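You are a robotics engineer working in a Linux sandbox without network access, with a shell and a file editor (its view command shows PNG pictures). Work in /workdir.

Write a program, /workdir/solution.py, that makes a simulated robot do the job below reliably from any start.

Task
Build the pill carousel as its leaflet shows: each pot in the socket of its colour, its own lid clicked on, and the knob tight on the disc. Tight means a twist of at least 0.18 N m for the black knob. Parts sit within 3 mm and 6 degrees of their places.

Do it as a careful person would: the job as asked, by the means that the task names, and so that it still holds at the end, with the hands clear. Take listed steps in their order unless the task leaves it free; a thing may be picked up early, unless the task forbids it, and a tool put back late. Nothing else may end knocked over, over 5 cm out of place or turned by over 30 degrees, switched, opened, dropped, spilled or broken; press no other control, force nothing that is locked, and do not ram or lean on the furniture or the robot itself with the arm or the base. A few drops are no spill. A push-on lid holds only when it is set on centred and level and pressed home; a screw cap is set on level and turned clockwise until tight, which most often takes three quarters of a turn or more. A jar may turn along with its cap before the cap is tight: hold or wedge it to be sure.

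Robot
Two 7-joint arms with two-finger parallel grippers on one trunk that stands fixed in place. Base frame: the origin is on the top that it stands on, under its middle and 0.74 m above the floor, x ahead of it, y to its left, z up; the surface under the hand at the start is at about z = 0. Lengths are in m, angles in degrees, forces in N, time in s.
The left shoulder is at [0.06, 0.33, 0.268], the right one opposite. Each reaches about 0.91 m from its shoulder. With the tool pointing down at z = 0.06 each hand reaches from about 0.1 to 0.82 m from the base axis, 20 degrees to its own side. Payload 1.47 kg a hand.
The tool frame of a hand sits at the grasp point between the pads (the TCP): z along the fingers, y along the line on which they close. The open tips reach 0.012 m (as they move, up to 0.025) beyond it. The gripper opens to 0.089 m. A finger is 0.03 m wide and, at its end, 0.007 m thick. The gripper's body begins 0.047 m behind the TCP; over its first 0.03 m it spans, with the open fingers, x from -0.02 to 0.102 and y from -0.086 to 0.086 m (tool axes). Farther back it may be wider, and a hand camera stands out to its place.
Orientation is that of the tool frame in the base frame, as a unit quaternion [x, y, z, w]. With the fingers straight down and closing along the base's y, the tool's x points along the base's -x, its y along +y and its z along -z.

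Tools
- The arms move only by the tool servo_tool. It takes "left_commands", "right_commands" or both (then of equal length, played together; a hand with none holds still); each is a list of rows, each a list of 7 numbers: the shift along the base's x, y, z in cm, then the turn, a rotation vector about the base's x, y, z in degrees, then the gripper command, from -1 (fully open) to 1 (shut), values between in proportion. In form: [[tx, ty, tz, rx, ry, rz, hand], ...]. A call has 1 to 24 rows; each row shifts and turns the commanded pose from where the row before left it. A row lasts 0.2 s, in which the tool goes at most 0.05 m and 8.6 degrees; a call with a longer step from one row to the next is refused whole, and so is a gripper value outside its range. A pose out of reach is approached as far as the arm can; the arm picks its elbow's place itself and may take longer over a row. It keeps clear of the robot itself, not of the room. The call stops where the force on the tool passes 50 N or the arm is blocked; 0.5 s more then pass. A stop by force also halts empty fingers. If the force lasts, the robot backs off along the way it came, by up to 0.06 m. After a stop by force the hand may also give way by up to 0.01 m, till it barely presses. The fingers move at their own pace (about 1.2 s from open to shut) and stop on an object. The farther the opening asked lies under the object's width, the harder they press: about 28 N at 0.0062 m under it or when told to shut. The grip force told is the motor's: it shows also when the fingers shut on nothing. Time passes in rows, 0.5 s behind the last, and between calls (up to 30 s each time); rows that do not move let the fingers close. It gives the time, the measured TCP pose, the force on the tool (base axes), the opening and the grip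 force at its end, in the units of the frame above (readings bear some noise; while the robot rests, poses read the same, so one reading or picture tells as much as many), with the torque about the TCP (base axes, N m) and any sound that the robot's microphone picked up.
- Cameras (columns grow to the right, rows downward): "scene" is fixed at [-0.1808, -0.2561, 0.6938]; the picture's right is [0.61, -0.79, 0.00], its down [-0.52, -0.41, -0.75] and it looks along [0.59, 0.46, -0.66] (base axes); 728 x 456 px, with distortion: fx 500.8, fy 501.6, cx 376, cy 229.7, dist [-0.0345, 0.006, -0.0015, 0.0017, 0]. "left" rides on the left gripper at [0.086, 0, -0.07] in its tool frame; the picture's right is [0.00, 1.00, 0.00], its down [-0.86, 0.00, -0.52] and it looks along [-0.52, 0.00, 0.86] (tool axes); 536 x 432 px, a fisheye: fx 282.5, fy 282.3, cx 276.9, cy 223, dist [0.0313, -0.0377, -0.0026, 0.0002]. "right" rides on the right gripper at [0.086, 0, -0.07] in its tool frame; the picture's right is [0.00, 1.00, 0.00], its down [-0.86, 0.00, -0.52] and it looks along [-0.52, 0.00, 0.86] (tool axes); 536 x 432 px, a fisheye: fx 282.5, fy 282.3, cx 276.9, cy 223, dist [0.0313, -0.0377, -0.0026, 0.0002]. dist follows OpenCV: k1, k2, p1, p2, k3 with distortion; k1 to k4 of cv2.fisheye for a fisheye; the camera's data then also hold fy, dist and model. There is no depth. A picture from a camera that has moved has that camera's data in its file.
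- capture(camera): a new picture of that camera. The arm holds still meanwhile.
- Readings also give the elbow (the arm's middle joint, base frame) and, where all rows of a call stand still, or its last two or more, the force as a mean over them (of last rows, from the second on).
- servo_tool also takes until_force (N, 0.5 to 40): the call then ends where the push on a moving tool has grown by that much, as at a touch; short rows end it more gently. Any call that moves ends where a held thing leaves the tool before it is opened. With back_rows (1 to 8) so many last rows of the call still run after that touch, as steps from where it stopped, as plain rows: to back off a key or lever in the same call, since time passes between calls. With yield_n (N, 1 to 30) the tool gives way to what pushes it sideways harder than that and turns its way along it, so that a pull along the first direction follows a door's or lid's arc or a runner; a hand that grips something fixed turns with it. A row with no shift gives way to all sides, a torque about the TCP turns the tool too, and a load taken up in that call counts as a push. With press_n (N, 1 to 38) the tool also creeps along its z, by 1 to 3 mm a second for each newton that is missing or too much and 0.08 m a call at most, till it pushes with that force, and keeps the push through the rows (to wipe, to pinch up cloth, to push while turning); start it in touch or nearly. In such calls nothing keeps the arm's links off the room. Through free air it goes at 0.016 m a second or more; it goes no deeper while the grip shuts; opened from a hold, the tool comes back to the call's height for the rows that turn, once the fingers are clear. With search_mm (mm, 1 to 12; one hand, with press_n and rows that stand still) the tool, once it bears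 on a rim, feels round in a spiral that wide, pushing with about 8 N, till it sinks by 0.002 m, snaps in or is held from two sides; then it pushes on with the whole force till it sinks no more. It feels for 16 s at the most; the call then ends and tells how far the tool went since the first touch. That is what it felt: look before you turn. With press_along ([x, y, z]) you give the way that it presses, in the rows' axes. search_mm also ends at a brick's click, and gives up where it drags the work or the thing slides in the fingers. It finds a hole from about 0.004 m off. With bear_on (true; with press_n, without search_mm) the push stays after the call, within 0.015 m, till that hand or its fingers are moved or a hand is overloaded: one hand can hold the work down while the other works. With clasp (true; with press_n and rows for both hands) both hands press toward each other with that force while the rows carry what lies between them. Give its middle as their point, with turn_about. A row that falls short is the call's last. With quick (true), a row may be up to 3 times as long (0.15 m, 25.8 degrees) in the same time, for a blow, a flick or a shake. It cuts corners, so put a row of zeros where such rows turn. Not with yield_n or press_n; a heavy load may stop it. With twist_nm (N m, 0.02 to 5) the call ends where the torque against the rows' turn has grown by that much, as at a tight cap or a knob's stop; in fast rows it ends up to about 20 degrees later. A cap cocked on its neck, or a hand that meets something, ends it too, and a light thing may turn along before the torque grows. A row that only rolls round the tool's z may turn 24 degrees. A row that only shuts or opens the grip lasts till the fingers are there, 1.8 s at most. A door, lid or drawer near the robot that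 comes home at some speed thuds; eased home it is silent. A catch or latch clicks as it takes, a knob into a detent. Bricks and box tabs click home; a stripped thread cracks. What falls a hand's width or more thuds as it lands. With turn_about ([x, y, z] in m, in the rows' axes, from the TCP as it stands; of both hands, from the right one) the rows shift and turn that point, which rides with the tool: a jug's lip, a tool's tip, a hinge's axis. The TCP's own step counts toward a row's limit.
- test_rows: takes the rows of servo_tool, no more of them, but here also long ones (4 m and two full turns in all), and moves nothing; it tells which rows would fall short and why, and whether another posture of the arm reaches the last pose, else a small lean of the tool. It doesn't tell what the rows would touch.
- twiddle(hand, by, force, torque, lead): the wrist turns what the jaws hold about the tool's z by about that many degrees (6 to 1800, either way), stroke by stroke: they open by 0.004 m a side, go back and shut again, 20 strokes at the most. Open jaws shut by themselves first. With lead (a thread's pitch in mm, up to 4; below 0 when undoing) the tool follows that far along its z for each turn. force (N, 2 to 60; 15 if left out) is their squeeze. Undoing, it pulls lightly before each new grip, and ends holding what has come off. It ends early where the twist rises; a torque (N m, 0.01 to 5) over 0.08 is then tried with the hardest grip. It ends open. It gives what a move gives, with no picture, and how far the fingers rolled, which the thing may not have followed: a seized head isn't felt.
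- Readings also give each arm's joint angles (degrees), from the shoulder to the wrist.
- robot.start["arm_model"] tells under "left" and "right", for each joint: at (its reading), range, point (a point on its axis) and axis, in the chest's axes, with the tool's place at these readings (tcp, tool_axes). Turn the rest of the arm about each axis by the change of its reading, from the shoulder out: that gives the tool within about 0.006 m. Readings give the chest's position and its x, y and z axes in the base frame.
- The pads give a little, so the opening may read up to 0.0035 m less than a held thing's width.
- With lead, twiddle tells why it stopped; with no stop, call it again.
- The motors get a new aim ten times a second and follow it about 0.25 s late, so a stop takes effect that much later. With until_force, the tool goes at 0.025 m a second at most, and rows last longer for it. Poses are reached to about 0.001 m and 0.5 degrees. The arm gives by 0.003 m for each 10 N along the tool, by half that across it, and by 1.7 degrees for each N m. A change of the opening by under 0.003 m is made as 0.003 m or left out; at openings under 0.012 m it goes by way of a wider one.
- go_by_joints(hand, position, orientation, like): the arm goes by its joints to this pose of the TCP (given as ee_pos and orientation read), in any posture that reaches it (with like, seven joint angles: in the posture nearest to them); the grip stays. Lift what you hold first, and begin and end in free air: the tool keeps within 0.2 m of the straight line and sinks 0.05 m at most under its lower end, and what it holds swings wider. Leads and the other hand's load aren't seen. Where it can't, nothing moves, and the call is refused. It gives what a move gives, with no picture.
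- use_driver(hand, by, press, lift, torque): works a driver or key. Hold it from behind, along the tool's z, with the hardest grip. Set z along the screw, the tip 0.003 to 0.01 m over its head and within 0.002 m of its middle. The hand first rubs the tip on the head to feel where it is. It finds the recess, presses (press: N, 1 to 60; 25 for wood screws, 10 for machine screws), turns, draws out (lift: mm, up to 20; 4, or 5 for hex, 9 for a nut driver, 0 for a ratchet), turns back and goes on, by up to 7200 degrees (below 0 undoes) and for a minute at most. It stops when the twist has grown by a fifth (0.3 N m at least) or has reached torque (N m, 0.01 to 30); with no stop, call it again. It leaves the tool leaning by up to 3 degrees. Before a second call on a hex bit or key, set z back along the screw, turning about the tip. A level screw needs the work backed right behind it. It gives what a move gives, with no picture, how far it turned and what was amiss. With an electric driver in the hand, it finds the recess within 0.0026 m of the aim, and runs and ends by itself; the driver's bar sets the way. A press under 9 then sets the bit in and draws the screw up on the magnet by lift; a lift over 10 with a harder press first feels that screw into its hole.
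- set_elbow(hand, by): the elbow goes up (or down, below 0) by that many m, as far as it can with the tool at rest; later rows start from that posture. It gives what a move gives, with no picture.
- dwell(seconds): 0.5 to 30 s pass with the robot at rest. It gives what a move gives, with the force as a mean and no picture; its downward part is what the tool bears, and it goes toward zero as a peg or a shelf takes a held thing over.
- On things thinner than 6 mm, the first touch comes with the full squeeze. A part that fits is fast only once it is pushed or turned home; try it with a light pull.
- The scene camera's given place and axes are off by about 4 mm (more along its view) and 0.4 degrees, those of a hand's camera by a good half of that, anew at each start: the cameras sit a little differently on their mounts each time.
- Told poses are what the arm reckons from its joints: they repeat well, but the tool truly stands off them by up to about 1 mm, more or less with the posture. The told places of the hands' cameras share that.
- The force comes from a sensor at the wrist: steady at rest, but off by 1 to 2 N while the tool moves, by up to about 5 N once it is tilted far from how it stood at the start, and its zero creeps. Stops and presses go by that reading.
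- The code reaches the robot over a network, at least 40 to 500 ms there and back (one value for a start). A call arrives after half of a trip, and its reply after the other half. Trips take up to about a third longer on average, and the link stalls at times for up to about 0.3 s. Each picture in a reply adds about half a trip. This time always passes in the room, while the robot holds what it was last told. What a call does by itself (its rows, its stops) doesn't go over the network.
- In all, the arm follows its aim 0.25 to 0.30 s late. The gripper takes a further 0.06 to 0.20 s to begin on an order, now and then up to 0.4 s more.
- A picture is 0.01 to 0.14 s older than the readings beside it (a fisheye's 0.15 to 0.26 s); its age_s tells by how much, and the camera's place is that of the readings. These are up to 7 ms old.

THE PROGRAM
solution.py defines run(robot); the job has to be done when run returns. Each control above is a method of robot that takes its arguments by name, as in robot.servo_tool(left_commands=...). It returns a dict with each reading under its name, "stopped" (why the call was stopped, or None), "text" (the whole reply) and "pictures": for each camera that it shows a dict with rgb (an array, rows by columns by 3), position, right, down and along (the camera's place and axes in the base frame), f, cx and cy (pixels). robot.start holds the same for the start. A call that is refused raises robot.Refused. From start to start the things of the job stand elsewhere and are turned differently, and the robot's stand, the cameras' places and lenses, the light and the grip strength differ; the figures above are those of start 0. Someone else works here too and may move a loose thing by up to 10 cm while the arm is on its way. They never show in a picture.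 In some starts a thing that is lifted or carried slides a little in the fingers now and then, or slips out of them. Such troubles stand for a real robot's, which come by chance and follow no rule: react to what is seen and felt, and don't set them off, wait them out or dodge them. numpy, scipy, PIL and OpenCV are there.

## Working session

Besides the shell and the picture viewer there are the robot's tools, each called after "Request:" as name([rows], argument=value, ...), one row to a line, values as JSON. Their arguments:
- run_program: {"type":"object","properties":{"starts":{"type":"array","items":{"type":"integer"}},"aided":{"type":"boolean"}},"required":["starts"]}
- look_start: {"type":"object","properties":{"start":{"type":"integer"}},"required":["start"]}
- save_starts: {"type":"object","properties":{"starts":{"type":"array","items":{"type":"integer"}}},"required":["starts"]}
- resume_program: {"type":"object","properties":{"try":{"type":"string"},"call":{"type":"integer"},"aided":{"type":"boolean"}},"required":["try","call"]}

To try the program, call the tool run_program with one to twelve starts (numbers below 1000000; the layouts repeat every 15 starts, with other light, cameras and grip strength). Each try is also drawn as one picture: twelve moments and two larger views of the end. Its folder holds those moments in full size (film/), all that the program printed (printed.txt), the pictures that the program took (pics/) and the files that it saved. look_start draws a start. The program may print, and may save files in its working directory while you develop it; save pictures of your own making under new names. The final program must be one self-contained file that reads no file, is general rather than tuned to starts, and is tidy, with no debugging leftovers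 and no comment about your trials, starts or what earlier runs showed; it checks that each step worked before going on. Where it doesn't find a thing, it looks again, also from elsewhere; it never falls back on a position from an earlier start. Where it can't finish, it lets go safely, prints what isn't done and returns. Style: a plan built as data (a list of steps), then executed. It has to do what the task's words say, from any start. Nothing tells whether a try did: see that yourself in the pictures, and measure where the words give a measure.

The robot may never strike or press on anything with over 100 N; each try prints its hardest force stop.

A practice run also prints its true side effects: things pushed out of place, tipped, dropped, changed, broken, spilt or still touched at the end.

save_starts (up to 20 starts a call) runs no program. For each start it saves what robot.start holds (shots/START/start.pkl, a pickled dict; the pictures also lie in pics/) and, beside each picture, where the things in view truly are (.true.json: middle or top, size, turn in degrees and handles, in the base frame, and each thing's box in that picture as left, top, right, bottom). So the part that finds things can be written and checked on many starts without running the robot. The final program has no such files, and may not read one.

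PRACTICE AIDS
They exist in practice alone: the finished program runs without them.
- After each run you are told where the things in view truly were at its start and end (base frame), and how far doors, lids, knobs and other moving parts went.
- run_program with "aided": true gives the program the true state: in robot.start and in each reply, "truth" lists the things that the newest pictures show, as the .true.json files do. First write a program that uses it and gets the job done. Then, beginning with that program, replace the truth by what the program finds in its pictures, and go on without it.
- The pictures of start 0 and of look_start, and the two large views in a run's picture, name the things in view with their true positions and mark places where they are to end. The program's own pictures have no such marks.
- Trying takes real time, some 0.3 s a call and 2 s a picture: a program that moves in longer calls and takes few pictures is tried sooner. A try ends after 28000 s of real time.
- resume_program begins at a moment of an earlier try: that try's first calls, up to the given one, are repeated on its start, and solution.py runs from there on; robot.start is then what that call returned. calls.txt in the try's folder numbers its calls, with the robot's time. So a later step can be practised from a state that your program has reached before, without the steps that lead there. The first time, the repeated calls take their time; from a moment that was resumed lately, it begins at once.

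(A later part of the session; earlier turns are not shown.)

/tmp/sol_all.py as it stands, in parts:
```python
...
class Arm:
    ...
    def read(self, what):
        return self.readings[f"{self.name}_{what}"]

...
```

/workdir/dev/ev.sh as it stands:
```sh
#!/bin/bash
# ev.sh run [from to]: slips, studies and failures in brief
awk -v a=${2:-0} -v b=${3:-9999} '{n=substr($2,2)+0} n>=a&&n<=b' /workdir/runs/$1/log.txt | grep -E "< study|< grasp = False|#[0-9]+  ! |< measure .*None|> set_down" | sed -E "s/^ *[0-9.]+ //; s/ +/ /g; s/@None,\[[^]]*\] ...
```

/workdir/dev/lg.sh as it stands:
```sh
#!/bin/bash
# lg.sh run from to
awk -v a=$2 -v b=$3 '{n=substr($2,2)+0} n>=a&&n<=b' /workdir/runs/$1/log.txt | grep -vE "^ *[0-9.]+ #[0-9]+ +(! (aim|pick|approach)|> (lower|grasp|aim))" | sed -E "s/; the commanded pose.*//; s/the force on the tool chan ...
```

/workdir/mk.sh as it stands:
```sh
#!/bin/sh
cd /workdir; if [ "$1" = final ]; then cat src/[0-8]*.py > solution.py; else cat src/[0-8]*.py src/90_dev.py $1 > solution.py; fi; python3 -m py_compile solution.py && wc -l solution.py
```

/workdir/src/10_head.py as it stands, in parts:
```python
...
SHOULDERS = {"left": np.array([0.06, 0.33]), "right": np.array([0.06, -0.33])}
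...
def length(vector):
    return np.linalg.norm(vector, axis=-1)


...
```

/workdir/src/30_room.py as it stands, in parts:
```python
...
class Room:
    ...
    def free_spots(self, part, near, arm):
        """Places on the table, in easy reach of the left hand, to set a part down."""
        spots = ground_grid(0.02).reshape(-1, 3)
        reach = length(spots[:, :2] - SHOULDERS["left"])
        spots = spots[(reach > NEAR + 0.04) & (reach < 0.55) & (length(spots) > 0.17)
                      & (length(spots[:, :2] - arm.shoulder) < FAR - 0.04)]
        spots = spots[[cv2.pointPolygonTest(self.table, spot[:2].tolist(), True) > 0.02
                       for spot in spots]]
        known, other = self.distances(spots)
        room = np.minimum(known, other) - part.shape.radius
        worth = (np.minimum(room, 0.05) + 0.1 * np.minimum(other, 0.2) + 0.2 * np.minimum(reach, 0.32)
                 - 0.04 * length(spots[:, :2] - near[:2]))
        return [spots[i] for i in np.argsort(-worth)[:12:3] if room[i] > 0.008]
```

```bash
cd /workdir && cat src/20_vision.py
```

```text
# ---------------------------------------------------------------- seeing

class View:
    """A picture of a hand camera, with the place from which it was taken."""

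    def __init__(self, picture, mount, tool, opening):
        self.told = (np.array(picture["position"], float),
                     np.array([picture[key] for key in ("right", "down", "along")], float).T)
        self.focal = np.array([picture["f"], picture["fy"]])
        self.centre = np.array([picture["cx"], picture["cy"]])
        angles = np.linspace(0.0, 1.25, 500)
        bent = angles * np.polyval([*picture["dist"][::-1], 1.0], angles ** 2)
        self.lens = np.r_[angles, np.pi], np.r_[bent, bent[-1] + 1.5]
        self.remount(mount)
        rgb = cv2.GaussianBlur(np.asarray(picture["rgb"], np.float32), (0, 0), 0.7)
        self.pixels = np.dstack(np.meshgrid(np.arange(rgb.shape[1]), np.arange(rgb.shape[0])))

        self.clear = (length((self.pixels - self.centre) / self.focal) < 1.06).astype(np.uint8)
        self.clear[:3] = self.clear[-26:] = self.clear[:, :3] = self.clear[:, -3:] = 0
        for block in hand_blocks(round(opening * 1000))[:-3]:
            corners = self.project(tool[0] + tool[1].apply(block)).round().astype(np.int32)
            cv2.fillConvexPoly(self.clear, cv2.convexHull(corners), 0)

        # The table is grey, and most of what is seen of the work space is table.
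        ground = self.on_plane(self.pixels[::4, ::4], 0.0)[..., :2]
        table = (self.clear[::4, ::4] > 0) & (length(ground - WORK_MIDDLE) < 0.4)
        self.rgb = rgb / np.maximum(np.median(rgb[::4, ::4][table | (table.sum() < 500)], 0), 8)
        hue, saturation, value = cv2.split(cv2.cvtColor(self.rgb, cv2.COLOR_RGB2HSV))
        self.hue, self.saturation = hue, saturation * value / (value + 0.08)
        self.light = np.log(self.rgb.mean(2) + 0.1)

    def remount(self, mount):
        """Corrects the camera's told place by a shift and a turn in its own axes."""
        place, axes = self.told
        self.place = place + axes @ mount[:3]
        self.axes = axes @ cv2.Rodrigues(np.array(mount[3:6]))[0]

    def project(self, points):
        local = (points - self.place) @ self.axes
        bent = np.interp(np.arctan2(length(local[..., :2]), local[..., 2]), *self.lens)
        return self.centre + self.focal * unit(local[..., :2]) * bent[..., None]

    def on_plane(self, pixels, z):
        flat = (pixels - self.centre) / self.focal
        angle = np.interp(length(flat), *self.lens[::-1])[..., None]
        ray = np.concatenate([unit(flat) * np.sin(angle), np.cos(angle)], -1) @ self.axes.T
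        return self.place + ray * ((z - self.place[2]) / np.minimum(ray[..., 2:], -1e-3))

    def tint(self, colour):
        """How much each pixel looks like that colour."""
        if colour in HUES:
            width = 11.0 if HUES[colour] < 60 else 19.0
            return self.saturation * np.clip(1.5 - abs(wrap(self.hue - HUES[colour])) / width, 0, 1)
        greyness = 0.0 if colour == "shade" else -self.saturation
        return (0.5 if colour == "white" else -0.5) * self.light + greyness

    def silhouette(self, part):
        return cv2.convexHull(self.project(part.points()).astype(np.float32))

    def cover(self, parts, margin):
        """Mask of the pixels that these parts take up, widened by a margin."""
        mask = np.zeros_like(self.clear)
        for part in parts:
            cv2.fillConvexPoly(mask, self.silhouette(part).round().astype(np.int32), 1)
        return cv2.dilate(mask, np.ones((2 * margin + 1,) * 2))

    def edges(self, part, others, window):
        """Points on a part's outline, and across each the nearest edge of the right sense.

        Gives the points (as weights on the part's own), the outline's normals, the edges'
        pixels and whether an edge was found at all."""
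        points = part.points()
        pixels = self.project(points)
        loop = cv2.convexHull(pixels.astype(np.float32), returnPoints=False)[:, 0]
        first, second = loop, np.roll(loop, -1)
        along = np.r_[0.0, np.cumsum(length(pixels[second] - pixels[first]))]
        count = int(np.clip(along[-1] / 3.0, 16, 120))
        marks = np.interp(np.arange(count) * along[-1] / count, along, np.arange(len(along)))
        first, second, share = first[marks.astype(int)], second[marks.astype(int)], marks % 1.0
        blend = np.zeros((count, len(points)))
        blend[np.arange(count), first], blend[np.arange(count), second] = 1.0 - share, share
        points, normals = blend @ points, unit(pixels[second] - pixels[first]) @ [[0, -1], [1, 0]]
        pixels = self.project(points)

        margin = 0.0 if part.colour in HUES else 3.0
        seen = (sample(self.clear, pixels + normals * (2 * margin - 3.0)) > 0) & (
            sample(self.clear, pixels - normals * 4.0) > 0)
        for other in others:
            beyond = 1.0 if other.colour == part.colour else -0.01  # like on like shows no edge
            seen &= other.meets(self.place, points + beyond * (points - self.place)) == 1.0
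        blend, pixels, normals = blend[seen], pixels[seen], normals[seen]

        steps = np.arange(-window - 1.5, window + 1.51, 0.25)
        lines = pixels[:, None] + steps[:, None] * normals[:, None]
        tint, rgb = sample(self.tint(part.colour), lines), sample(self.rgb, lines, cv2.INTER_CUBIC)
        steps, slope = steps[6:-6], length(rgb[:, 7:-3] - rgb[:, 3:-7])
        peak = (slope[:, 1:-1] >= slope[:, :-2]) & (slope[:, 1:-1] >= slope[:, 2:])
        worth = (peak * np.sqrt(slope[:, 1:-1]) * np.clip(tint[:, :-12] - tint[:, 12:], 0.0, 0.25))
        best = (worth * np.exp(-0.5 * (steps / window) ** 2)).argmax(1)
        found = worth[np.arange(len(best)), best] > 0.005
        return blend, normals, pixels + normals * steps[best, None], found


def sample(image, pixels, manner=cv2.INTER_LINEAR):
    """An image's values at any array of pixels; zero outside it."""
    flat = np.asarray(pixels, np.float32).reshape(-1, 2)
    grid = np.resize(flat, (len(flat) // 256 + 1, 256, 2))
    values = cv2.remap(image, grid, None, manner).reshape(-1, *image.shape[2:])
    return values[:len(flat)].reshape(*np.shape(pixels)[:-1], *image.shape[2:])


def fit(views, model, spread, others=(), windows=(7, 4, 2.5, 2), mount=None):
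    """Fits the outlines of the parts model(change) to the edges in the views.

    spread tells how far each number of the change may be expected to go.  With a mount,
    its last six correct that.  Gives the change and the share of the outlines on an edge."""
    spread = np.array(spread, float)

    def pose(scaled):
        for view in views if mount is not None else ():
            view.remount(mount + (scaled * spread)[-6:])
        return [feature for part in model(scaled * spread) for feature in part.features()]

    def misses(scaled):
        points = [part.points() for part in pose(scaled)]
        return np.concatenate([((view.project(blend @ points[index]) - edges) * normals).sum(1)
                               for view, index, blend, normals, edges, _ in matches])

    scaled, nudges = np.zeros(len(spread)), 1e-3 * np.eye(len(spread))
    for window in windows:
        parts = pose(scaled)
        matches = [(view, index, *view.edges(part, [*others, *set(parts) - {part}], window))
                   for view in views for index, part in enumerate(parts)]
        found, miss = np.concatenate([match[-1] for match in matches]), misses(scaled)
        slopes = np.array([misses(scaled + nudge) - miss if size else 0.0 * miss
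                           for nudge, size in zip(nudges, spread)]) * 1e3
        for slack in np.geomspace(window, max(0.12 * window, 0.45), 8):
            weighed = slopes * found / (1.0 + (miss / slack) ** 2)
            step = -np.linalg.solve(weighed @ slopes.T + np.eye(len(spread)),
                                    weighed @ miss + scaled)
            scaled, miss = scaled + step, miss + step @ slopes
    pose(scaled)
    return scaled * spread, (found & (abs(miss) < 1.0)).sum() / max(len(miss), 16)


def blobs(view, colour, known):
    """Convex outlines of the patches of a colour that these known things do not account for."""
    tint = view.tint(colour) * view.clear * (1 - view.cover(
        [thing for thing in known if thing.colour == colour], 2))
    for level in (0.13, 0.22, 0.33, 0.45):
        mask = cv2.morphologyEx((tint > level).astype(np.uint8), cv2.MORPH_CLOSE, np.ones((3, 3)))
        for contour in cv2.findContours(mask, cv2.RETR_LIST, cv2.CHAIN_APPROX_SIMPLE)[0]:
            hull = cv2.convexHull(contour).astype(np.float32)
            area = -cv2.contourArea(contour, oriented=True)  # below zero for a hole
            if max(120, 0.6 * cv2.contourArea(hull)) < area < 30000:
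                yield hull


def centroid(outline):
    moments = cv2.moments(outline)
    return np.array([moments["m10"], moments["m01"]]) / max(moments["m00"], 1e-6)


def match(view, blob, part):
    """Slides a part, at its height, under a patch; gives it and how well the two overlap."""
    for step in range(2):
        height = part.middle[2]
        start = view.on_plane(centroid(view.silhouette(part)), height) if step else part.middle
        part = replace(part, foot=part.foot + view.on_plane(centroid(blob), height) - start)
        if length(part.foot[:2] - WORK_MIDDLE) > WORK_RADIUS:
            return part, 0.0
    outline = view.silhouette(part)
    shared = cv2.intersectConvexConvex(blob, outline)[0]
    return part, shared / (cv2.contourArea(blob) + cv2.contourArea(outline) - shared)


def ground_grid(cell, z=0.0):
    steps = np.arange(-WORK_RADIUS, WORK_RADIUS, cell)
    x, y = np.meshgrid(steps + WORK_MIDDLE[0], steps + WORK_MIDDLE[1])
    return np.dstack([x, y, np.full_like(x, z)])


def rounds(view, part, cell=0.002):
    """Places where a circle of a flat part's size stands out from the table by its shade."""
    grid = ground_grid(cell, part.foot[2] + part.shape.height)
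    pixels = view.project(grid)
    light = view.light + 2.0 * view.saturation * (part.foot[2] > 0.0)  # or from lids, by its grey
    light = cv2.GaussianBlur(sample(light, pixels), (0, 0), 1.0)
    slope = np.dstack(np.gradient(-light if part.colour == "white" else light)[::-1])
    slope *= (cv2.erode(sample(view.clear, pixels), np.ones((7, 7)))
              / (length(slope) + 0.012))[..., None]
    steps = np.arange(-56, 57) * cell
    spokes = np.dstack(np.meshgrid(steps, steps))
    rim = np.exp(-0.5 * ((length(spokes) - part.shape.radius) / (0.5 * cell)) ** 2)
    votes = sum(cv2.filter2D(slope[..., i], -1, unit(spokes)[..., i] * rim / rim.sum())
                for i in range(2))
    peaks = (votes > max(0.2, 0.6 * votes.max())) & (votes == cv2.dilate(votes, np.ones((15, 15))))
    return [(replace(part, foot=np.r_[place[:2], part.foot[2]]), min(0.65 + 0.45 * vote, 0.99))
            for place, vote in zip(grid[peaks], votes[peaks])]


def sightings(views, postures, known=(), least_overlap=0.65):
    """Where a part may be, in one of these postures: the likeliest first, each with a worth
    that is about a half for each view that shows it plainly."""
    if postures[0].kind in ("disc", "plate"):
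        seen = [[found for posture in postures if posture.tilt == 0.0
                 for found in rounds(view, posture)] for view in views]
    else:
        seen = [[match(view, blob, posture) for blob in blobs(view, postures[0].colour, known)
                 for posture in postures] for view in views]
    seen = [[(part, overlap ** 16) for part, overlap in found if overlap > least_overlap]
            for found in seen]
    ranked = []
    for part, own in itertools.chain(*seen):
        votes = [max([vote for other, vote in found if other.lean is part.lean
                      and length(other.foot - part.foot) < 0.01], default=0.0) for found in seen]
        ranked.append((part, 0.8 * sum(votes) + 0.2 * own))
    kept = []
    for part, worth in sorted(ranked, key=lambda pair: -pair[1]):
        if all(length(other.middle - part.middle) > 0.015 for other, _ in kept):
            kept.append((part, worth))
    return kept


def rough_posture(views, part, near, known):
    """How a part, close to a place, covers the most of its colour in front of known things."""
    steps = np.linspace(-1.0, 1.0, 56) * (0.035 + 1.5 * part.shape.radius)
    window = near + np.stack(np.meshgrid(steps, steps, 0.0), axis=-1).reshape(-1, 3)
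    unlike = np.array([True] + [thing.colour != part.colour for thing in known])
    rays = []
    for view in views:
        pixels = view.project(window)
        ground = view.on_plane(pixels, 0.0)
        ways = np.array([np.ones(len(window)), *(thing.meets(view.place, ground) for thing in known)])
        telling = sample(view.clear, pixels) * unlike[ways.argmin(0)]
        tint = np.clip(sample(view.tint(part.colour), pixels), 0.0, 0.35) * telling
        around = cv2.GaussianBlur(tint.reshape(56, 56), (0, 0),
                                  30.0 * part.shape.radius / steps[-1]).ravel()
        rays.append((np.tile(view.place, (len(window), 1)),
                     view.place + ways.min(0)[:, None] * (ground - view.place),
                     (tint - 0.8 * around - 0.04) * telling))
    starts, ends, worths = map(np.concatenate, zip(*rays))

    def misfit(guess):
        posed = part.posed(guess[:3], np.r_[guess[3:], 0.0])
        sunk = max(-0.001 - posed.points()[:, 2].min(), 0.0)
        return 1e4 * sunk - worths @ (posed.meets(starts, ends) < 1.0)

    bounds = [*(near[:2, None] + [-0.035, 0.035]), (0.002, 0.09), (-1.6, 1.6), (-1.6, 1.6)]
    best = optimize.differential_evolution(misfit, bounds, strategy="currenttobest1bin",
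                                           maxiter=70, tol=0.002, seed=0, polish=False).x
    return part.posed(best[:3], np.r_[best[3:], 0.0])


def rim_posture(views, part, near):
    """How a flat part, close to a place, best lays its rim along the edges of its shade."""
    rim = np.r_[part.shape.radius * compass(np.arange(0.0, 360.0, 12.0)).T, np.zeros((1, 30))]
    slopes = [np.dstack(np.gradient(cv2.GaussianBlur(view.tint(part.colour), (0, 0), 1.5))[::-1])
              for view in views]
    slopes = [slope * (view.clear / (length(slope) + 0.01))[..., None]
              for view, slope in zip(views, slopes)]
    chance, extent = np.random.default_rng(0), np.array([0.06, 0.06, 0.04, 0.7, 0.7])
    guesses = np.r_[near[:2], 0.04, 0.0, 0.0] + extent * chance.uniform(-1.0, 1.0, (40000, 5))
    for blur in (5.0, 3.5, 2.5, 1.5, 1.0):
        axes = Rotation.from_rotvec(np.insert(guesses[:, 3:], 2, 0.0, axis=1)).as_matrix()
        points, worth = guesses[:, None, :3] + (axes @ rim).transpose(0, 2, 1), 0.0
        for view, slope in zip(views, slopes):
            pixels = view.project(points)
            inward = unit(pixels.mean(1, keepdims=True) - pixels)
            worth += (sample(cv2.GaussianBlur(slope, (0, 0), blur), pixels) * inward).sum((1, 2))
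        best = guesses[np.argsort(-worth * (points[..., 2].min(1) > -0.006))[:200]]
        guesses = np.repeat(best, 40, axis=0) + 0.014 * blur * chance.normal(0.0, extent, (8000, 5))
    return part.posed(best[0, :3], np.r_[best[0, 3:], 0.0])


def exact_posture(views, part, known):
    """Improves a guess at how a part lies; gives it and the share of its outline on an edge."""
    change, _ = fit(views, lambda c: [part.moved(c)], [0.004] * 3 + [0] * 3, known, (7, 4))
    part = right_way_round(views, part.moved(change), known)
    change, share = fit(views, lambda c: [part.moved(c)], [0.002] * 3 + [0.1] * 3, known, (4, 3, 2))
    return part.moved(change), share


def right_way_round(views, part, known):
    ways = [part.posed(part.middle, lean_to(sign * part.axes[:, 2])) for sign in (1, -1)]
    return max(ways, key=lambda way: likelihood(views, way, known))


def likelihood(views, part, known):
    """How much speaks for a part's lying this way round and not the other."""
    if part.mouth.kind not in SHAPES:
        return -part.tilt
    mouth = part.mouth
    centre = mouth.points().mean(0)
    facing = max(unit(view.place - centre) @ unit(centre - part.middle) for view in views)
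    _, share = fit(views, lambda c: [mouth.moved(c)], [0.001] * 3 + [0.03] * 3, [part, *known], (3, 2))
    return (share - 0.55) * max(facing, 0.0)


def find_base(views):
    """The white plate that has the sockets' colours on it, turned to suit them; or None."""
    turns, best, most = np.arange(0.0, 360.0, 2.0), None, 0.5
    for plate, _ in sightings(views, [Part("plate", "white", np.zeros(3))])[:4]:
        votes = np.zeros(len(turns))
        for colour in COLOURS:
            sockets = np.array([Base(plate.foot, turn).socket(colour) for turn in turns])
            rings = sockets[:, None] + SHAPES["ring"].points[::4] * [0.93, 0.93, 1.0]
            votes += np.max([sample(view.tint(colour), view.project(rings)).mean(1)
                             for view in views], axis=0)
        if votes.max() > most:
            best, most = Base(plate.foot, turns[votes.argmax()]), votes.max()
    return best


def bare_table(view, parts):
    """Mask of the even, grey surface round these parts, and of the parts themselves."""
    light = cv2.GaussianBlur(view.light, (0, 0), 1.0)
    rough = (length(np.dstack(np.gradient(light))) > 0.016) | (view.light < -0.8) | (
        cv2.blur(view.saturation, (5, 5)) > 0.13)
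    even = 1 - cv2.dilate(cv2.medianBlur(rough.astype(np.uint8), 3), np.ones((3, 3)))
    known = view.cover(parts, 8)
    even = cv2.morphologyEx(even * view.clear * (1 - known), cv2.MORPH_OPEN, np.ones((7, 7)))
    count, labels = cv2.connectedComponents(even)
    beside = np.bincount(labels[cv2.dilate(known, np.ones((15, 15))) * even > 0], minlength=count)
    return ((beside > 0.2 * beside.max())[labels] | known) * view.clear


def skyline(views):
    """For each pixel of the first view, how high at most the thing stands that it shows:
    the height at which its fine detail agrees with that in the views taken close by."""
    def pooled(image):
        return cv2.GaussianBlur(image, (0, 0), 2.0) + 0.5 * cv2.GaussianBlur(image, (0, 0), 7.0)

    details = [cv2.GaussianBlur(view.light, (0, 0), 1.0) - cv2.GaussianBlur(view.light, (0, 0), 3.0)
               for view in views]
    details = [detail / (abs(detail) + 0.03) for detail in details]
    first, levels, misses = views[0], np.arange(0.0, TALLEST, 0.005), []
    for z in levels:
        points, miss, count = first.on_plane(first.pixels[::2, ::2], z), 0.015, 0.015
        for view, detail in zip(views[1:], details[1:]):
            pixels = view.project(points)
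            shown = sample(view.clear, pixels) * first.clear[::2, ::2]
            miss = miss + shown * abs(sample(detail, pixels) - details[0][::2, ::2])
            count = count + shown
        misses.append(pooled(miss) / pooled(count))
    sure = np.min(misses, 0) < 0.8 * np.median(misses, 0)
    heights = np.where(sure, levels[np.argmin(misses, 0)], 0.0).astype(np.float32)
    heights = cv2.dilate(cv2.medianBlur(heights, 5), np.ones((5, 5)))
    heights[~ndimage.binary_closing(sure, iterations=3)] = TALLEST
    return cv2.resize(heights, first.light.shape[::-1])


def seen_through(view, parts, heights=TALLEST):
    """Which cells of the space over the table a view shows to hold nothing but these parts."""
    heights = np.where(view.clear, np.maximum(heights + 0.006, SMALL), TALLEST)
    heights = np.where(bare_table(view, parts), -CELL, heights).astype(np.float32)
    grid = ground_grid(CELL)
    return np.dstack([sample(TALLEST - heights, view.project(grid + z * UP)) > TALLEST - z
                      for z in np.arange(0.0, TALLEST - CELL / 2, CELL)])
```

```bash
cd /workdir && python3 - <<'E'
p='src/30_room.py'; s=open(p).read()
s=s.replace('''        worth = (np.minimum(room, 0.05) + 0.1 * np.minimum(other, 0.2) + 0.2 * np.minimum(reach, 0.32)
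                 - 0.04 * length(spots[:, :2] - near[:2]))
''','''        worth = (np.minimum(room, 0.05) + 0.1 * np.minimum(other, 0.2)
                 + 0.2 * np.minimum(length(spots[:, :2] - SHOULDERS["left"]), 0.32)
                 - 0.04 * length(spots[:, :2] - near[:2]))
''')
open(p,'w').write(s)
E
./mk.sh && cd dev && (time python3 mock.py 3 0.03 0.9 | tail -4 | cut -c1-250) & (sleep 2; cd /workdir/dev; python3 mock.py 2 0.02 0.9 | tail -4 | cut -c1-250); wait
```

```text
2023 solution.py
#234 Could not put the yellow pot in its socket: the held thing left the tool
The carousel is built.
sim 634 s, real 39 s, cpu 39, calls 633
[('black knob', array([ 0.   , -0.   , -0.008]))]
#1012 Could not set the knob on the stud: the held thing left the tool
The carousel is built.
sim 1087 s, real 93 s, cpu 93, calls 1086
[('black knob', array([-0.   ,  0.   , -0.008]))]
real	1m33.360s
user	1m32.610s
sys	0m1.010s
```

Request:
run_program(starts=[47,49,51,55,57,46,54], aided=true)

```text
start 47: the program ran to its end; ended at 1200 s after 538 calls; force stops 0; side effects: none; picture: runs/025_start47/film.png
truly, at the start (base frame, m): carousel base middle [0.232, 0.333, 0.041], turned -75.0 degrees; red pill pot middle [0.106, 0.495, 0.018], turned 8.0 degrees; orange pill pot middle [0.173, 0.509, 0.018], turned 103.0 degrees; yellow pill pot middle [0.297, 0.515, 0.018], turned -159.0 degrees; green pill pot middle [0.02, 0.416, 0.018], turned 125.0 degrees; teal pill pot middle [0.0, 0.57, 0.018], turned 74.0 degrees; blue pill pot middle [0.035, 0.206, 0.018], turned -164.0 degrees; purple pill pot middle [0.272, 0.583, 0.018], turned 50.0 degrees; grey locking disc middle [0.137, 0.607, 0.009], turned -176.0 degrees; red pot lid middle [0.406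, 0.028, 0.006], turned 28.0 degrees; orange pot lid middle [0.15, 0.074, 0.006], turned 176.0 degrees; yellow pot lid middle [0.315, 0.054, 0.006], turned 172.0 degrees; green pot lid middle [0.162, 0.16, 0.006], turned -120.0 degrees; teal pot lid middle [0.426, 0.144, 0.006], turned -46.0 degrees; blue pot lid middle [0.352, 0.152, 0.006], turned -56.0 degrees; purple pot lid middle [0.146, -0.045, 0.006], turned 35.0 degrees
truly, at the end (base frame, m): carousel base middle [0.274, 0.331, 0.041], turned -77.0 degrees; teal pill pot middle [0.209, 0.347, 0.03], turned 83.0 degrees; blue pill pot middle [0.246, 0.391, 0.03], turned 116.0 degrees; purple pill pot middle [0.303, 0.391, 0.03], turned 45.0 degrees; grey locking disc middle [0.275, 0.332, 0.061], turned 109.0 degrees; red pot lid middle [0.338, 0.346, 0.045], turned 139.0 degrees; orange pot lid middle [0.325, 0.291, 0.045], turned 127.0 degrees; yellow pot lid middle [0.274, 0.265, 0.045], turned 122.0 degrees; green pot lid middle [0.222, 0.29, 0.045], turned 72.0 degrees; teal pot lid middle [0.209, 0.347, 0.045], turned 139.0 degrees; blue pot lid middle [0.246, 0.391, 0.045], turned 77.0 degrees; purple pot lid middle [0.303, 0.391, 0.045], turned -157.0 degrees; black knob middle [0.274, 0.331, 0.08], turned -31.0 degrees; yellow air filter middle [0.287, -0.274, 0.011], turned -77.0 degrees; white mouthpiece middle [0.25, -0.217, 0.018], turned -92.0 degrees; nebuliser compressor middle [0.359, -0.115, 0.046], turned -77.0 degrees
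#396 Could not click the orange lid on: the left arm did not arrive
The carousel is built.
sim 1200 s, real 1033 s, cpu 31, calls 538

start 49: the program ran to its end; ended at 1033 s after 529 calls; force stops 0; side effects: none; picture: runs/025_start49/film.png
truly, at the start (base frame, m): carousel base middle [0.36, 0.195, 0.041], turned -108.0 degrees; red pill pot middle [0.195, 0.38, 0.018], turned 149.0 degrees; orange pill pot middle [0.595, 0.492, 0.018], turned 125.0 degrees; yellow pill pot middle [0.21, 0.537, 0.018], turned 70.0 degrees; green pill pot middle [0.484, 0.575, 0.018], turned -10.0 degrees; teal pill pot middle [0.475, 0.329, 0.018], turned -105.0 degrees; blue pill pot middle [0.206, 0.253, 0.018], turned 75.0 degrees; purple pill pot middle [0.278, 0.585, 0.018], turned 39.0 degrees; grey locking disc middle [0.372, 0.538, 0.009], turned 81.0 degrees; red pot lid middle [0.133, -0.031, 0.006], turned 172.0 degrees; orange pot lid middle [0.137, 0.268, 0.006], turned 94.0 degrees; yellow pot lid middle [0.353, -0.078, 0.006], turned -126.0 degrees; green pot lid middle [0.224, 0.459, 0.006], turned -90.0 degrees; teal pot lid middle [0.332, 0.025, 0.006], turned 148.0 degrees; blue pot lid middle [0.121, 0.192, 0.006], turned 106.0 degrees; purple pot lid middle [0.528, -0.037, 0.006], turned 122.0 degrees
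truly, at the end (base frame, m): carousel base middle [0.36, 0.195, 0.041], turned -108.0 degrees; teal pill pot middle [0.312, 0.241, 0.03], turned -170.0 degrees; blue pill pot middle [0.366, 0.26, 0.03], turned 123.0 degrees; purple pill pot middle [0.415, 0.231, 0.03], turned 17.0 degrees; grey locking disc middle [0.36, 0.195, 0.061], turned 21.0 degrees; red pot lid middle [0.422, 0.174, 0.045], turned -104.0 degrees; orange pot lid middle [0.383, 0.133, 0.045], turned -120.0 degrees; yellow pot lid middle [0.325, 0.138, 0.045], turned 162.0 degrees; green pot lid middle [0.294, 0.186, 0.046], turned -161.0 degrees; teal pot lid middle [0.312, 0.241, 0.045], turned 176.0 degrees; blue pot lid middle [0.366, 0.26, 0.045], turned 98.0 degrees; purple pot lid middle [0.415, 0.231, 0.045], turned -166.0 degrees; black knob middle [0.36, 0.195, 0.081], turned 28.0 degrees; nebuliser leaflet middle [0.496, -0.313, 0.133], turned -104.0 degrees; nebuliser compressor middle [0.283, -0.22, 0.046], turned -104.0 degrees; yellow air filter middle [0.148, -0.332, 0.011], turned -104.0 degrees
#408 Could not click the orange lid on: out of reach
The carousel is built.
sim 1033 s, real 890 s, cpu 32, calls 529

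start 51: the program ran to its end; ended at 1434 s after 675 calls; force stops 0; side effects: none; picture: runs/025_start51/film.png
truly, at the start (base frame, m): carousel base middle [0.235, 0.347, 0.041], turned -81.0 degrees; red pill pot middle [-0.001, 0.415, 0.018], turned -4.0 degrees; orange pill pot middle [0.077, 0.439, 0.018], turned -167.0 degrees; yellow pill pot middle [0.112, 0.499, 0.018], turned -88.0 degrees; green pill pot middle [0.293, 0.702, 0.018], turned 20.0 degrees; teal pill pot middle [0.286, 0.569, 0.018], turned 173.0 degrees; blue pill pot middle [0.056, 0.23, 0.018], turned -53.0 degrees; purple pill pot middle [0.271, 0.502, 0.018], turned -87.0 degrees; grey locking disc middle [0.133, 0.657, 0.009], turned -147.0 degrees; red pot lid middle [0.293, 0.156, 0.006], turned -76.0 degrees; orange pot lid middle [0.292, 0.019, 0.006], turned 163.0 degrees; yellow pot lid middle [0.092, 0.037, 0.006], turned 118.0 degrees; green pot lid middle [0.09, 0.118, 0.006], turned 170.0 degrees; teal pot lid middle [0.358, 0.159, 0.006], turned 87.0 degrees; blue pot lid middle [0.367, 0.027, 0.006], turned 64.0 degrees; purple pot lid middle [0.203, 0.18, 0.006], turned -96.0 degrees
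truly, at the end (base frame, m): carousel base middle [0.275, 0.348, 0.041], turned -82.0 degrees; orange pill pot middle [0.322, 0.303, 0.03], turned -138.0 degrees; yellow pill pot middle [0.269, 0.282, 0.03], turned 70.0 degrees; grey locking disc middle [0.274, 0.349, 0.061], turned 155.0 degrees; red pot lid middle [0.34, 0.357, 0.045], turned 57.0 degrees; orange pot lid middle [0.322, 0.303, 0.045], turned 70.0 degrees; yellow pot lid middle [0.269, 0.282, 0.045], turned 89.0 degrees; green pot lid middle [0.22, 0.311, 0.045], turned 120.0 degrees; teal pot lid middle [0.211, 0.368, 0.045], turned -42.0 degrees; blue pot lid middle [0.251, 0.409, 0.045], turned -132.0 degrees; purple pot lid middle [0.308, 0.405, 0.045], turned 52.0 degrees; black knob middle [0.275, 0.348, 0.08], turned -78.0 degrees; yellow air filter middle [0.247, -0.28, 0.011], turned -81.0 degrees; white mouthpiece middle [0.214, -0.221, 0.018], turned -96.0 degrees; nebuliser compressor middle [0.329, -0.125, 0.046], turned -81.0 degrees; nebuliser top middle [0.196, -0.152, 0.023], turned -81.0 degrees
#192 Could not put the yellow pot in its socket: stopped in row 5 (left hand): the held thing left the tool; the comman
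#264 Could not put the yellow pot in its socket: stopped in row 6 (left hand): the held thing left the tool; the comman
#594 Could not turn the base as it stood: the left arm did not arrive
The carousel is built.
sim 1434 s, real 1158 s, cpu 38, calls 675

start 55: the program ran to its end; ended at 901 s after 492 calls; force stops 0; side effects: none; picture: runs/025_start55/film.png
truly, at the start (base frame, m): carousel base middle [0.347, 0.236, 0.041], turned -96.0 degrees; red pill pot middle [0.48, 0.402, 0.018], turned -169.0 degrees; orange pill pot middle [0.197, 0.284, 0.018], turned 56.0 degrees; yellow pill pot middle [0.178, 0.088, 0.018], turned 148.0 degrees; green pill pot middle [0.352, 0.455, 0.018], turned -164.0 degrees; teal pill pot middle [0.149, 0.166, 0.018], turned -104.0 degrees; blue pill pot middle [0.43, 0.523, 0.018], turned -28.0 degrees; purple pill pot middle [0.158, 0.366, 0.018], turned -163.0 degrees; grey locking disc middle [0.263, 0.63, 0.009], turned -27.0 degrees; red pot lid middle [0.35, -0.074, 0.006], turned -33.0 degrees; orange pot lid middle [0.243, 0.006, 0.006], turned 27.0 degrees; yellow pot lid middle [0.422, -0.067, 0.006], turned 92.0 degrees; green pot lid middle [0.441, 0.018, 0.006], turned 90.0 degrees; teal pot lid middle [0.354, 0.043, 0.006], turned -97.0 degrees; blue pot lid middle [0.292, 0.075, 0.006], turned 111.0 degrees; purple pot lid middle [0.046, 0.1, 0.006], turned 8.0 degrees
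truly, at the end (base frame, m): carousel base middle [0.348, 0.236, 0.041], turned -96.0 degrees; red pill pot middle [0.414, 0.229, 0.03], turned 119.0 degrees; orange pill pot middle [0.383, 0.18, 0.03], turned 49.0 degrees; yellow pill pot middle [0.326, 0.174, 0.03], turned -180.0 degrees; green pill pot middle [0.286, 0.214, 0.03], turned 145.0 degrees; teal pill pot middle [0.291, 0.271, 0.03], turned -101.0 degrees; grey locking disc middle [0.348, 0.236, 0.061], turned -99.0 degrees; red pot lid middle [0.414, 0.229, 0.045], turned -10.0 degrees; orange pot lid middle [0.383, 0.18, 0.045], turned 61.0 degrees; yellow pot lid middle [0.326, 0.174, 0.045], turned -117.0 degrees; green pot lid middle [0.286, 0.214, 0.045], turned 117.0 degrees; teal pot lid middle [0.291, 0.271, 0.045], turned -37.0 degrees; blue pot lid middle [0.34, 0.302, 0.045], turned 150.0 degrees; purple pot lid middle [0.394, 0.283, 0.045], turned 93.0 degrees; black knob middle [0.348, 0.236, 0.08], turned 6.0 degrees; nebuliser compressor middle [0.338, -0.226, 0.046], turned -96.0 degrees
#419 Could not set the knob on the stud: stopped in row 7 (left hand): the held thing left the tool; the comman
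The carousel is built.
sim 900 s, real 794 s, cpu 33, calls 492

start 57: the program ran to its end; ended at 2284 s after 1261 calls; force stops 1, the hardest at 56 N; side effects: none; picture: runs/025_start57/film.png
truly, at the start (base frame, m): carousel base middle [0.294, 0.27, 0.041], turned -83.0 degrees; red pill pot middle [0.296, 0.637, 0.018], turned -54.0 degrees; orange pill pot middle [0.106, 0.252, 0.018], turned 119.0 degrees; yellow pill pot middle [0.291, 0.484, 0.018], turned -14.0 degrees; green pill pot middle [0.041, 0.243, 0.018], turned 172.0 degrees; teal pill pot middle [0.228, 0.556, 0.018], turned -57.0 degrees; blue pill pot middle [0.376, 0.462, 0.018], turned -9.0 degrees; purple pill pot middle [0.363, 0.566, 0.018], turned 23.0 degrees; grey locking disc middle [0.113, 0.509, 0.009], turned 149.0 degrees; red pot lid middle [0.345, 0.023, 0.006], turned 86.0 degrees; orange pot lid middle [0.239, 0.086, 0.006], turned 166.0 degrees; yellow pot lid middle [0.251, -0.021, 0.006], turned 163.0 degrees; green pot lid middle [0.146, 0.134, 0.006], turned 159.0 degrees; teal pot lid middle [0.333, 0.094, 0.006], turned -84.0 degrees; blue pot lid middle [0.111, -0.043, 0.006], turned 7.0 degrees; purple pot lid middle [0.398, 0.112, 0.006], turned -76.0 degrees
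truly, at the end (base frame, m): carousel base middle [0.325, 0.238, 0.041], turned -83.0 degrees; grey locking disc middle [0.326, 0.238, 0.061], turned 56.0 degrees; red pot lid middle [0.391, 0.246, 0.045], turned 120.0 degrees; orange pot lid middle [0.372, 0.192, 0.045], turned -164.0 degrees; yellow pot lid middle [0.319, 0.173, 0.045], turned 163.0 degrees; green pot lid middle [0.27, 0.203, 0.045], turned -165.0 degrees; teal pot lid middle [0.263, 0.26, 0.045], turned -76.0 degrees; blue pot lid middle [0.303, 0.3, 0.045], turned 142.0 degrees; purple pot lid middle [0.36, 0.295, 0.045], turned -19.0 degrees; black knob middle [0.325, 0.238, 0.08], turned 152.0 degrees; yellow air filter middle [0.281, -0.367, 0.011], turned -85.0 degrees; white mouthpiece middle [0.252, -0.306, 0.018], turned -100.0 degrees; nebuliser compressor middle [0.373, -0.218, 0.046], turned -85.0 degrees; nebuliser top middle [0.239, -0.235, 0.023], turned -85.0 degrees; nebuliser leaflet middle [0.604, -0.238, 0.133], turned -85.0 degrees; medicine cup middle [0.237, -0.16, 0.029], turned -85.0 degrees
#447 Could not set the knob on the stud: stopped in row 10 (left hand): the held thing left the tool; the comma
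#543 Could not set the knob on the stud: stopped in row 15 (left hand): the force on the tool passed its limit 
#732 Could not set the knob on the stud: the black knob is nowhere to be seen
#798 Could not set the knob on the stud: stopped in row 13 (left hand): the arm was blocked (hand on something 
#984 Could not set the knob on the stud: the black knob is nowhere to be seen
#1048 Could not set the knob on the stud: stopped in row 15 (left hand): the arm was blocked (hand on something 
The carousel is built.
sim 2284 s, real 1640 s, cpu 110, calls 1261

start 46: the program ran to its end; ended at 956 s after 481 calls; force stops 0; side effects: none; picture: runs/025_start46/film.png
truly, at the start (base frame, m): carousel base middle [0.375, 0.24, 0.041], turned -91.0 degrees; red pill pot middle [0.184, 0.372, 0.018], turned 18.0 degrees; orange pill pot middle [0.485, 0.58, 0.018], turned 12.0 degrees; yellow pill pot middle [0.196, 0.255, 0.018], turned 161.0 degrees; green pill pot middle [0.393, 0.488, 0.018], turned -176.0 degrees; teal pill pot middle [0.296, 0.47, 0.018], turned 151.0 degrees; blue pill pot middle [0.314, 0.622, 0.018], turned 170.0 degrees; purple pill pot middle [0.329, 0.403, 0.018], turned -44.0 degrees; grey locking disc middle [0.181, 0.575, 0.009], turned 60.0 degrees; red pot lid middle [0.21, 0.168, 0.006], turned -138.0 degrees; orange pot lid middle [0.366, 0.039, 0.006], turned 80.0 degrees; yellow pot lid middle [0.436, 0.089, 0.006], turned -4.0 degrees; green pot lid middle [0.369, -0.058, 0.006], turned -145.0 degrees; teal pot lid middle [0.453, -0.032, 0.006], turned -157.0 degrees; blue pot lid middle [0.072, 0.097, 0.006], turned -137.0 degrees; purple pot lid middle [0.218, 0.075, 0.006], turned -25.0 degrees
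truly, at the end (base frame, m): carousel base middle [0.375, 0.24, 0.041], turned -90.0 degrees; grey locking disc middle [0.375, 0.24, 0.061], turned -17.0 degrees; red pot lid middle [0.441, 0.239, 0.045], turned -104.0 degrees; orange pot lid middle [0.416, 0.188, 0.045], turned 162.0 degrees; yellow pot lid middle [0.36, 0.176, 0.045], turned 151.0 degrees; green pot lid middle [0.316, 0.212, 0.045], turned -103.0 degrees; teal pot lid middle [0.316, 0.269, 0.045], turned -97.0 degrees; blue pot lid middle [0.361, 0.304, 0.045], turned -177.0 degrees; purple pot lid middle [0.417, 0.292, 0.045], turned 27.0 degrees; black knob middle [0.375, 0.24, 0.08], turned -93.0 degrees; yellow air filter middle [0.274, -0.348, 0.011], turned -91.0 degrees; white mouthpiece middle [0.252, -0.284, 0.018], turned -106.0 degrees; nebuliser compressor middle [0.382, -0.211, 0.046], turned -91.0 degrees; nebuliser top middle [0.247, -0.212, 0.023], turned -91.0 degrees; nebuliser leaflet middle [0.61, -0.256, 0.133], turned -91.0 degrees; medicine cup middle [0.254, -0.138, 0.029], turned -91.0 degrees
The carousel is built.
sim 956 s, real 810 s, cpu 28, calls 481

start 54: the program ran to its end; ended at 1033 s after 532 calls; force stops 0; side effects: none; picture: runs/025_start54/film.png
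truly, at the start (base frame, m): carousel base middle [0.342, 0.291, 0.041], turned -93.0 degrees; red pill pot middle [0.184, 0.357, 0.018], turned -100.0 degrees; orange pill pot middle [0.335, 0.58, 0.018], turned 21.0 degrees; yellow pill pot middle [0.198, 0.436, 0.018], turned 13.0 degrees; green pill pot middle [0.125, 0.518, 0.018], turned -179.0 degrees; teal pill pot middle [0.17, 0.288, 0.018], turned -50.0 degrees; blue pill pot middle [0.29, 0.496, 0.018], turned -118.0 degrees; purple pill pot middle [0.469, 0.426, 0.018], turned 88.0 degrees; grey locking disc middle [0.449, 0.6, 0.009], turned 77.0 degrees; red pot lid middle [0.391, 0.063, 0.006], turned -90.0 degrees; orange pot lid middle [0.359, -0.085, 0.006], turned 92.0 degrees; yellow pot lid middle [0.303, 0.052, 0.006], turned -171.0 degrees; green pot lid middle [0.124, 0.196, 0.006], turned -67.0 degrees; teal pot lid middle [0.23, 0.051, 0.006], turned -108.0 degrees; blue pot lid middle [0.436, -0.015, 0.006], turned -140.0 degrees; purple pot lid middle [0.101, 0.094, 0.006], turned -23.0 degrees
truly, at the end (base frame, m): carousel base middle [0.342, 0.291, 0.041], turned -92.0 degrees; grey locking disc middle [0.342, 0.292, 0.061], turned 34.0 degrees; red pot lid middle [0.408, 0.288, 0.045], turned -59.0 degrees; orange pot lid middle [0.38, 0.238, 0.045], turned 101.0 degrees; yellow pot lid middle [0.324, 0.227, 0.045], turned -144.0 degrees; green pot lid middle [0.281, 0.266, 0.045], turned -17.0 degrees; teal pot lid middle [0.283, 0.322, 0.045], turned -52.0 degrees; blue pot lid middle [0.33, 0.356, 0.045], turned -92.0 degrees; purple pot lid middle [0.385, 0.341, 0.045], turned 89.0 degrees; black knob middle [0.342, 0.291, 0.08], turned -169.0 degrees; nebuliser leaflet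 middle [0.554, -0.276, 0.133], turned -96.0 degrees; nebuliser compressor middle [0.331, -0.211, 0.046], turned -96.0 degrees; yellow air filter middle [0.211, -0.339, 0.011], turned -96.0 degrees; white mouthpiece middle [0.195, -0.273, 0.018], turned -111.0 degrees; nebuliser top middle [0.196, -0.202, 0.023], turned -96.0 degrees; medicine cup middle [0.209, -0.128, 0.029], turned -96.0 degrees
The carousel is built.
sim 1033 s, real 881 s, cpu 33, calls 532
```

```bash
cd /workdir/dev && ./ev.sh 025_start57 430 1300; ./lg.sh 025_start57 436 470 170
```

```text
#447 ! seat SLIP|#462 study black knob = True [0.4545 0.5345 0.0129] tilt 179 az 4 TRUE None|#479 SD|#498 study black knob = False TRUE None|#514 study black knob = False TRUE None|#523 study black knob = False TRUE None|#535 study black knob = False TRUE None|#543 ! seat the force on the tool passed its limit at 56 N (the readings are from after the stop); the commanded pose is now the m|#563 study black knob = True [0.3141 0.5426 0.0159] tilt 101 az -170 TRUE None|#570 SD|#589 study black knob = False TRUE None|#604 study black knob = False TRUE None|#616 study black knob = False TRUE None|#625 study black knob = False TRUE None|#637 study black knob = False TRUE None|#652 study black knob = False TRUE None|#664 study black knob = False TRUE None|#704 study black knob = False TRUE None|#720 study black knob = False TRUE None|#729 study black knob = False TRUE None|#732 ! seat the black knob is nowhere to be seen')|#745 study black knob = False TRUE None|#754 study black knob = False TRUE None|#763 study black knob = False TRUE None|#775 study black knob = False TRUE None|#784 study black knob = False TRUE None|#798 ! seat the arm was blocked (hand on something outside); the commanded pose is now the measured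 one')|#811 study black knob = False TRUE None|#820 study black knob = False TRUE None|#829 study black knob = False TRUE None|#842 study black knob = False TRUE None|#854 study black knob = False TRUE None|#866 study black knob = False TRUE None|#875 study black knob = False TRUE None|#893 study black knob = False TRUE None|#905 study black knob = False TRUE None|#925 study black knob = False TRUE None|#941 study black knob = False TRUE None|#956 study black knob = False TRUE None|#974 study black knob = False TRUE None|#984 ! seat the black knob is nowhere to be seen')|#998 study black knob = False TRUE None|#1007 study black knob = False TRUE None|#1017 study black knob = False TRUE None|#1036 study black knob = False TRUE None|#1048 ! seat the arm was blocked (hand on something outside); the commanded pose is now the measured one')|#1061 study black knob = False TRUE None|#1070 study black knob = False TRUE None|#1079 study black knob = False TRUE None|#1092 study black knob = False TRUE None|#1104 study black knob = False TRUE None|#1116 study black knob = False TRUE None|#1137 study black knob = False TRUE None|#1149 study black knob = False TRUE None|#1176 study black knob = True [0.3136 0.543 0.0171] tilt 110 az -114 TRUE None|#1183 SD|#1209 study black knob = True [0.3174 0.5315 0.0177] tilt 89 az 143 TRUE None|#1216 SD
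 714.6 #437 . servo 15 [0.3333,0.2573,0.1394] F [-0.9,-0.2,-0.6] Tz 0.0 w 0.0887 0.1 ez 0.2869 
 714.6 #437 < approach [ 0.3328 0.2576 0.14 -104.8682 0. ] [(0,0.8)] [-14.868 0.282 0.14 -90. 0. ] J[ 96 -91 -64 153 -67 102 -34]
 714.6 #438 . capture 
 714.6 #438 fit [-0.47 0.57 -0.3 0.05] 0.89
 714.6 #438 < measure_base True [0.3258 0.2392] 7.04
 714.6 #438 fit [ 0.35 -0.68 0.29 -1.51 0.54 0. ] 0.83
 714.6 #438 > seat black knob@[0.4222 0.5847 0. ]
 714.6 #438 > pick black knob@[0.4222 0.5847 0. ],-90.0000
 721.1 #440 . servo 22 [0.422,0.5839,0.0829] F [-0.9,-0.4,-0.5] Tz 0.01 w 0.054 0.0 ez 0.2941 
 721.1 #440 < approach [0.4222 0.5847 0.0281 5.113 0. ] [(0,0.4)] [ 35.113 0.443 0.028 -30. 0. ] J[ 68 -86 -82 126 -82 94 20]
 721.1 #441 . capture 
 721.1 #441 fit [ 1.9 -0.78 0.05 0. 0. 0. ] 1.00
 721.1 #441 < measure black knob@[0.4222 0.5847 0. ] = [ 0.0019 -0.0008 0. ] 
 725.7 #443 . servo 15 {uf: 6.0} [0.4243,0.5843,0.0286] F [-0.7,-0.6,-0.2] Tz 0.0 w 0.054 0.0 ez 0.276 
 727.9 #444 . servo 1 [0.4243,0.5841,0.0285] F [-0.8,-0.5,-0.1] Tz 0.0 w 0.0315 27.4 ez 0.276 
 727.9 #444 < grasp = True 
 729.7 #445 . servo 5 [0.4244,0.5843,0.0708] F [-0.8,-0.4,-0.9] Tz 0.0 w 0.0315 28.1 ez 0.2909 
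 732.7 #447 . servo 19 [0.3353,0.461,0.2059] F [-1.0,-0.5,-0.6] Tz 0.0 w 0.0232 0.0 ez 0.3149 heard: thud | stopped in row 10 : the held thing left the tool
 732.7 #447 ! seat Trouble('stopped in row 10 : the held thing left the tool
 732.7 #447 > recover 
 733.7 #448 . servo 1 [0.3351,0.461,0.2059] F [-0.7,-0.2,-0.3] Tz 0.0 w 0.0232 0.1 ez 0.3149 
 735.1 #449 . servo 1 [0.3351,0.461,0.2059] F [-1.0,-0.2,-0.3] Tz 0.0 w 0.0391 0.0 ez 0.3149 
 735.1 #449 > search black knob@None,[0.3353 0.461 0.2059]
 737.1 #451 . servo 4 [0.3156,0.4677,0.22] F [-0.6,-0.3,-0.4] Tz 0.01 w 0.0391 0.0 ez 0.2781 
 737.1 #451 < approach [ 0.3165 0.4677 0.22 -16.768 8. ] [(0,0.3)] [ 28.232 0.291 0.22 -45. 8. ] J[ 55 -94 -51 148 -59 106 11]
 738.9 #452 . servo 1 [0.316,0.4677,0.2199] F [-1.1,-0.6,-0.7] Tz 0.02 w 0.0887 0.0 ez 0.2761 
 738.9 #453 . capture 
 742.1 #455 . servo 8 [0.3936,0.5225,0.1401] F [-0.9,-0.7,-0.5] Tz 0.0 w 0.0887 0.1 ez 0.26 
 742.1 #455 < approach [ 0.3938 0.5227 0.14 -59.9984 0. ] [(0,1.9)] [ 30.002 0.385 0.14 -90. 0. ] J[ 70 -95 -68 135 -78 109 -35]
 742.1 #456 . capture 
 746.9 #458 . servo 16 [0.3866,0.495,0.1403] F [-0.6,-0.4,-0.4] Tz 0.0 w 0.0887 0.0 ez 0.3252 
 746.9 #458 < approach [ 0.3866 0.4945 0.14 41.7312 0. ] [(0,2.2)] [26.731 0.366 0.14 15. 0. ] J[ 65 -82 -71 139 -71 96 68]
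 746.9 #459 . capture 
 751.8 #461 . servo 16 [0.4174,0.4993,0.1397] F [-1.1,-0.3,-0.6] Tz 0.0 w 0.0887 0.1 ez 0.403 
 751.8 #461 < approach [ 0.4175 0.4986 0.14 145.2478 0. ] [(0,2.9)] [ 25.248 0.395 0.14 120. 0. ] J[ 66 -65 -77 134 -63 82 167]
 751.8 #462 . capture 
 751.8 #462 fit [ 0.02 2.79 -4.39 0. 0. 0. ] 0.34
 751.8 #462 fit [0. 0. 0. 0. 0. 0.] 0.00
 751.8 #462 likely -0.00 tilt 46
 751.8 #462 fit [ 0.76 0.03 0.14 -0.94 -0.46 -0.38] 0.08
 751.8 #462 likely -0.41 tilt 134
 751.8 #462 fit [ 0.28 0.07 -0.07 29.83 -10.77 26.82] 0.42
 751.8 #462 fit [-0.45 -0.5 2.93 0. 0. 0. ] 0.95
 751.8 #462 fit [0. 0. 0. 0. 0. 0.] 0.00
 751.8 #462 likely -0.00 tilt 0
 751.8 #462 fit [-0.6 -0. -1.46 0.68 1.86 0.06] 0.90
 751.8 #462 likely 0.34 tilt 180
 751.8 #462 fit [ 0.03 0.03 -0.57 1.01 -13.69 5.91] 0.96
 751.8 #462 < study black knob@None,[0.4549 0.535 0.0105] = True middle [0.4545 0.5345 0.0129] tilt 179 az 4 TRUE None
 751.8 #462 > seat black knob@[0.4544 0.5345 0.0234]
 751.8 #462 > pick black knob@[0.4544 0.5345 0.0234],120.0000
 751.8 #462 > gauge [0.4545 0.5345 0.0129]
 757.4 #464 . servo 15 [0.3707,0.0185,0.1495] F [-0.8,-0.6,-0.5] Tz 0.0 w 0.0887 0.1 ez 0.4588 
 760.6 #465 . go_by 0 {'hand': 'left','position': [0.34284271247461906,0.04715728752538101,0.17],'orientation': [0.7933533402912352,0.6087614290087207,3.727588677399492e-
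 764.6 #467 . servo 14 [0.4121,0.4676,0.2707] F [-1.0,-0.7,-0.4] Tz 0.0 w 0.0887 0.1 ez 0.5442 
 764.6 #467 < approach [ 0.4114 0.4671 0.27 51.3114 13. ] [(0,1.0)] [21.311 0.377 0.27 30. 13. ] J[ 13 -31 -26 138 -24 62 51]
 764.6 #468 . capture 
 766.4 #469 . servo 3 [0.3914,0.4417,0.2701] F [-0.6,-0.2,-0.4] Tz -0.01 w 0.0887 0.0 ez 0.5329 
 766.4 #470 . capture 
```

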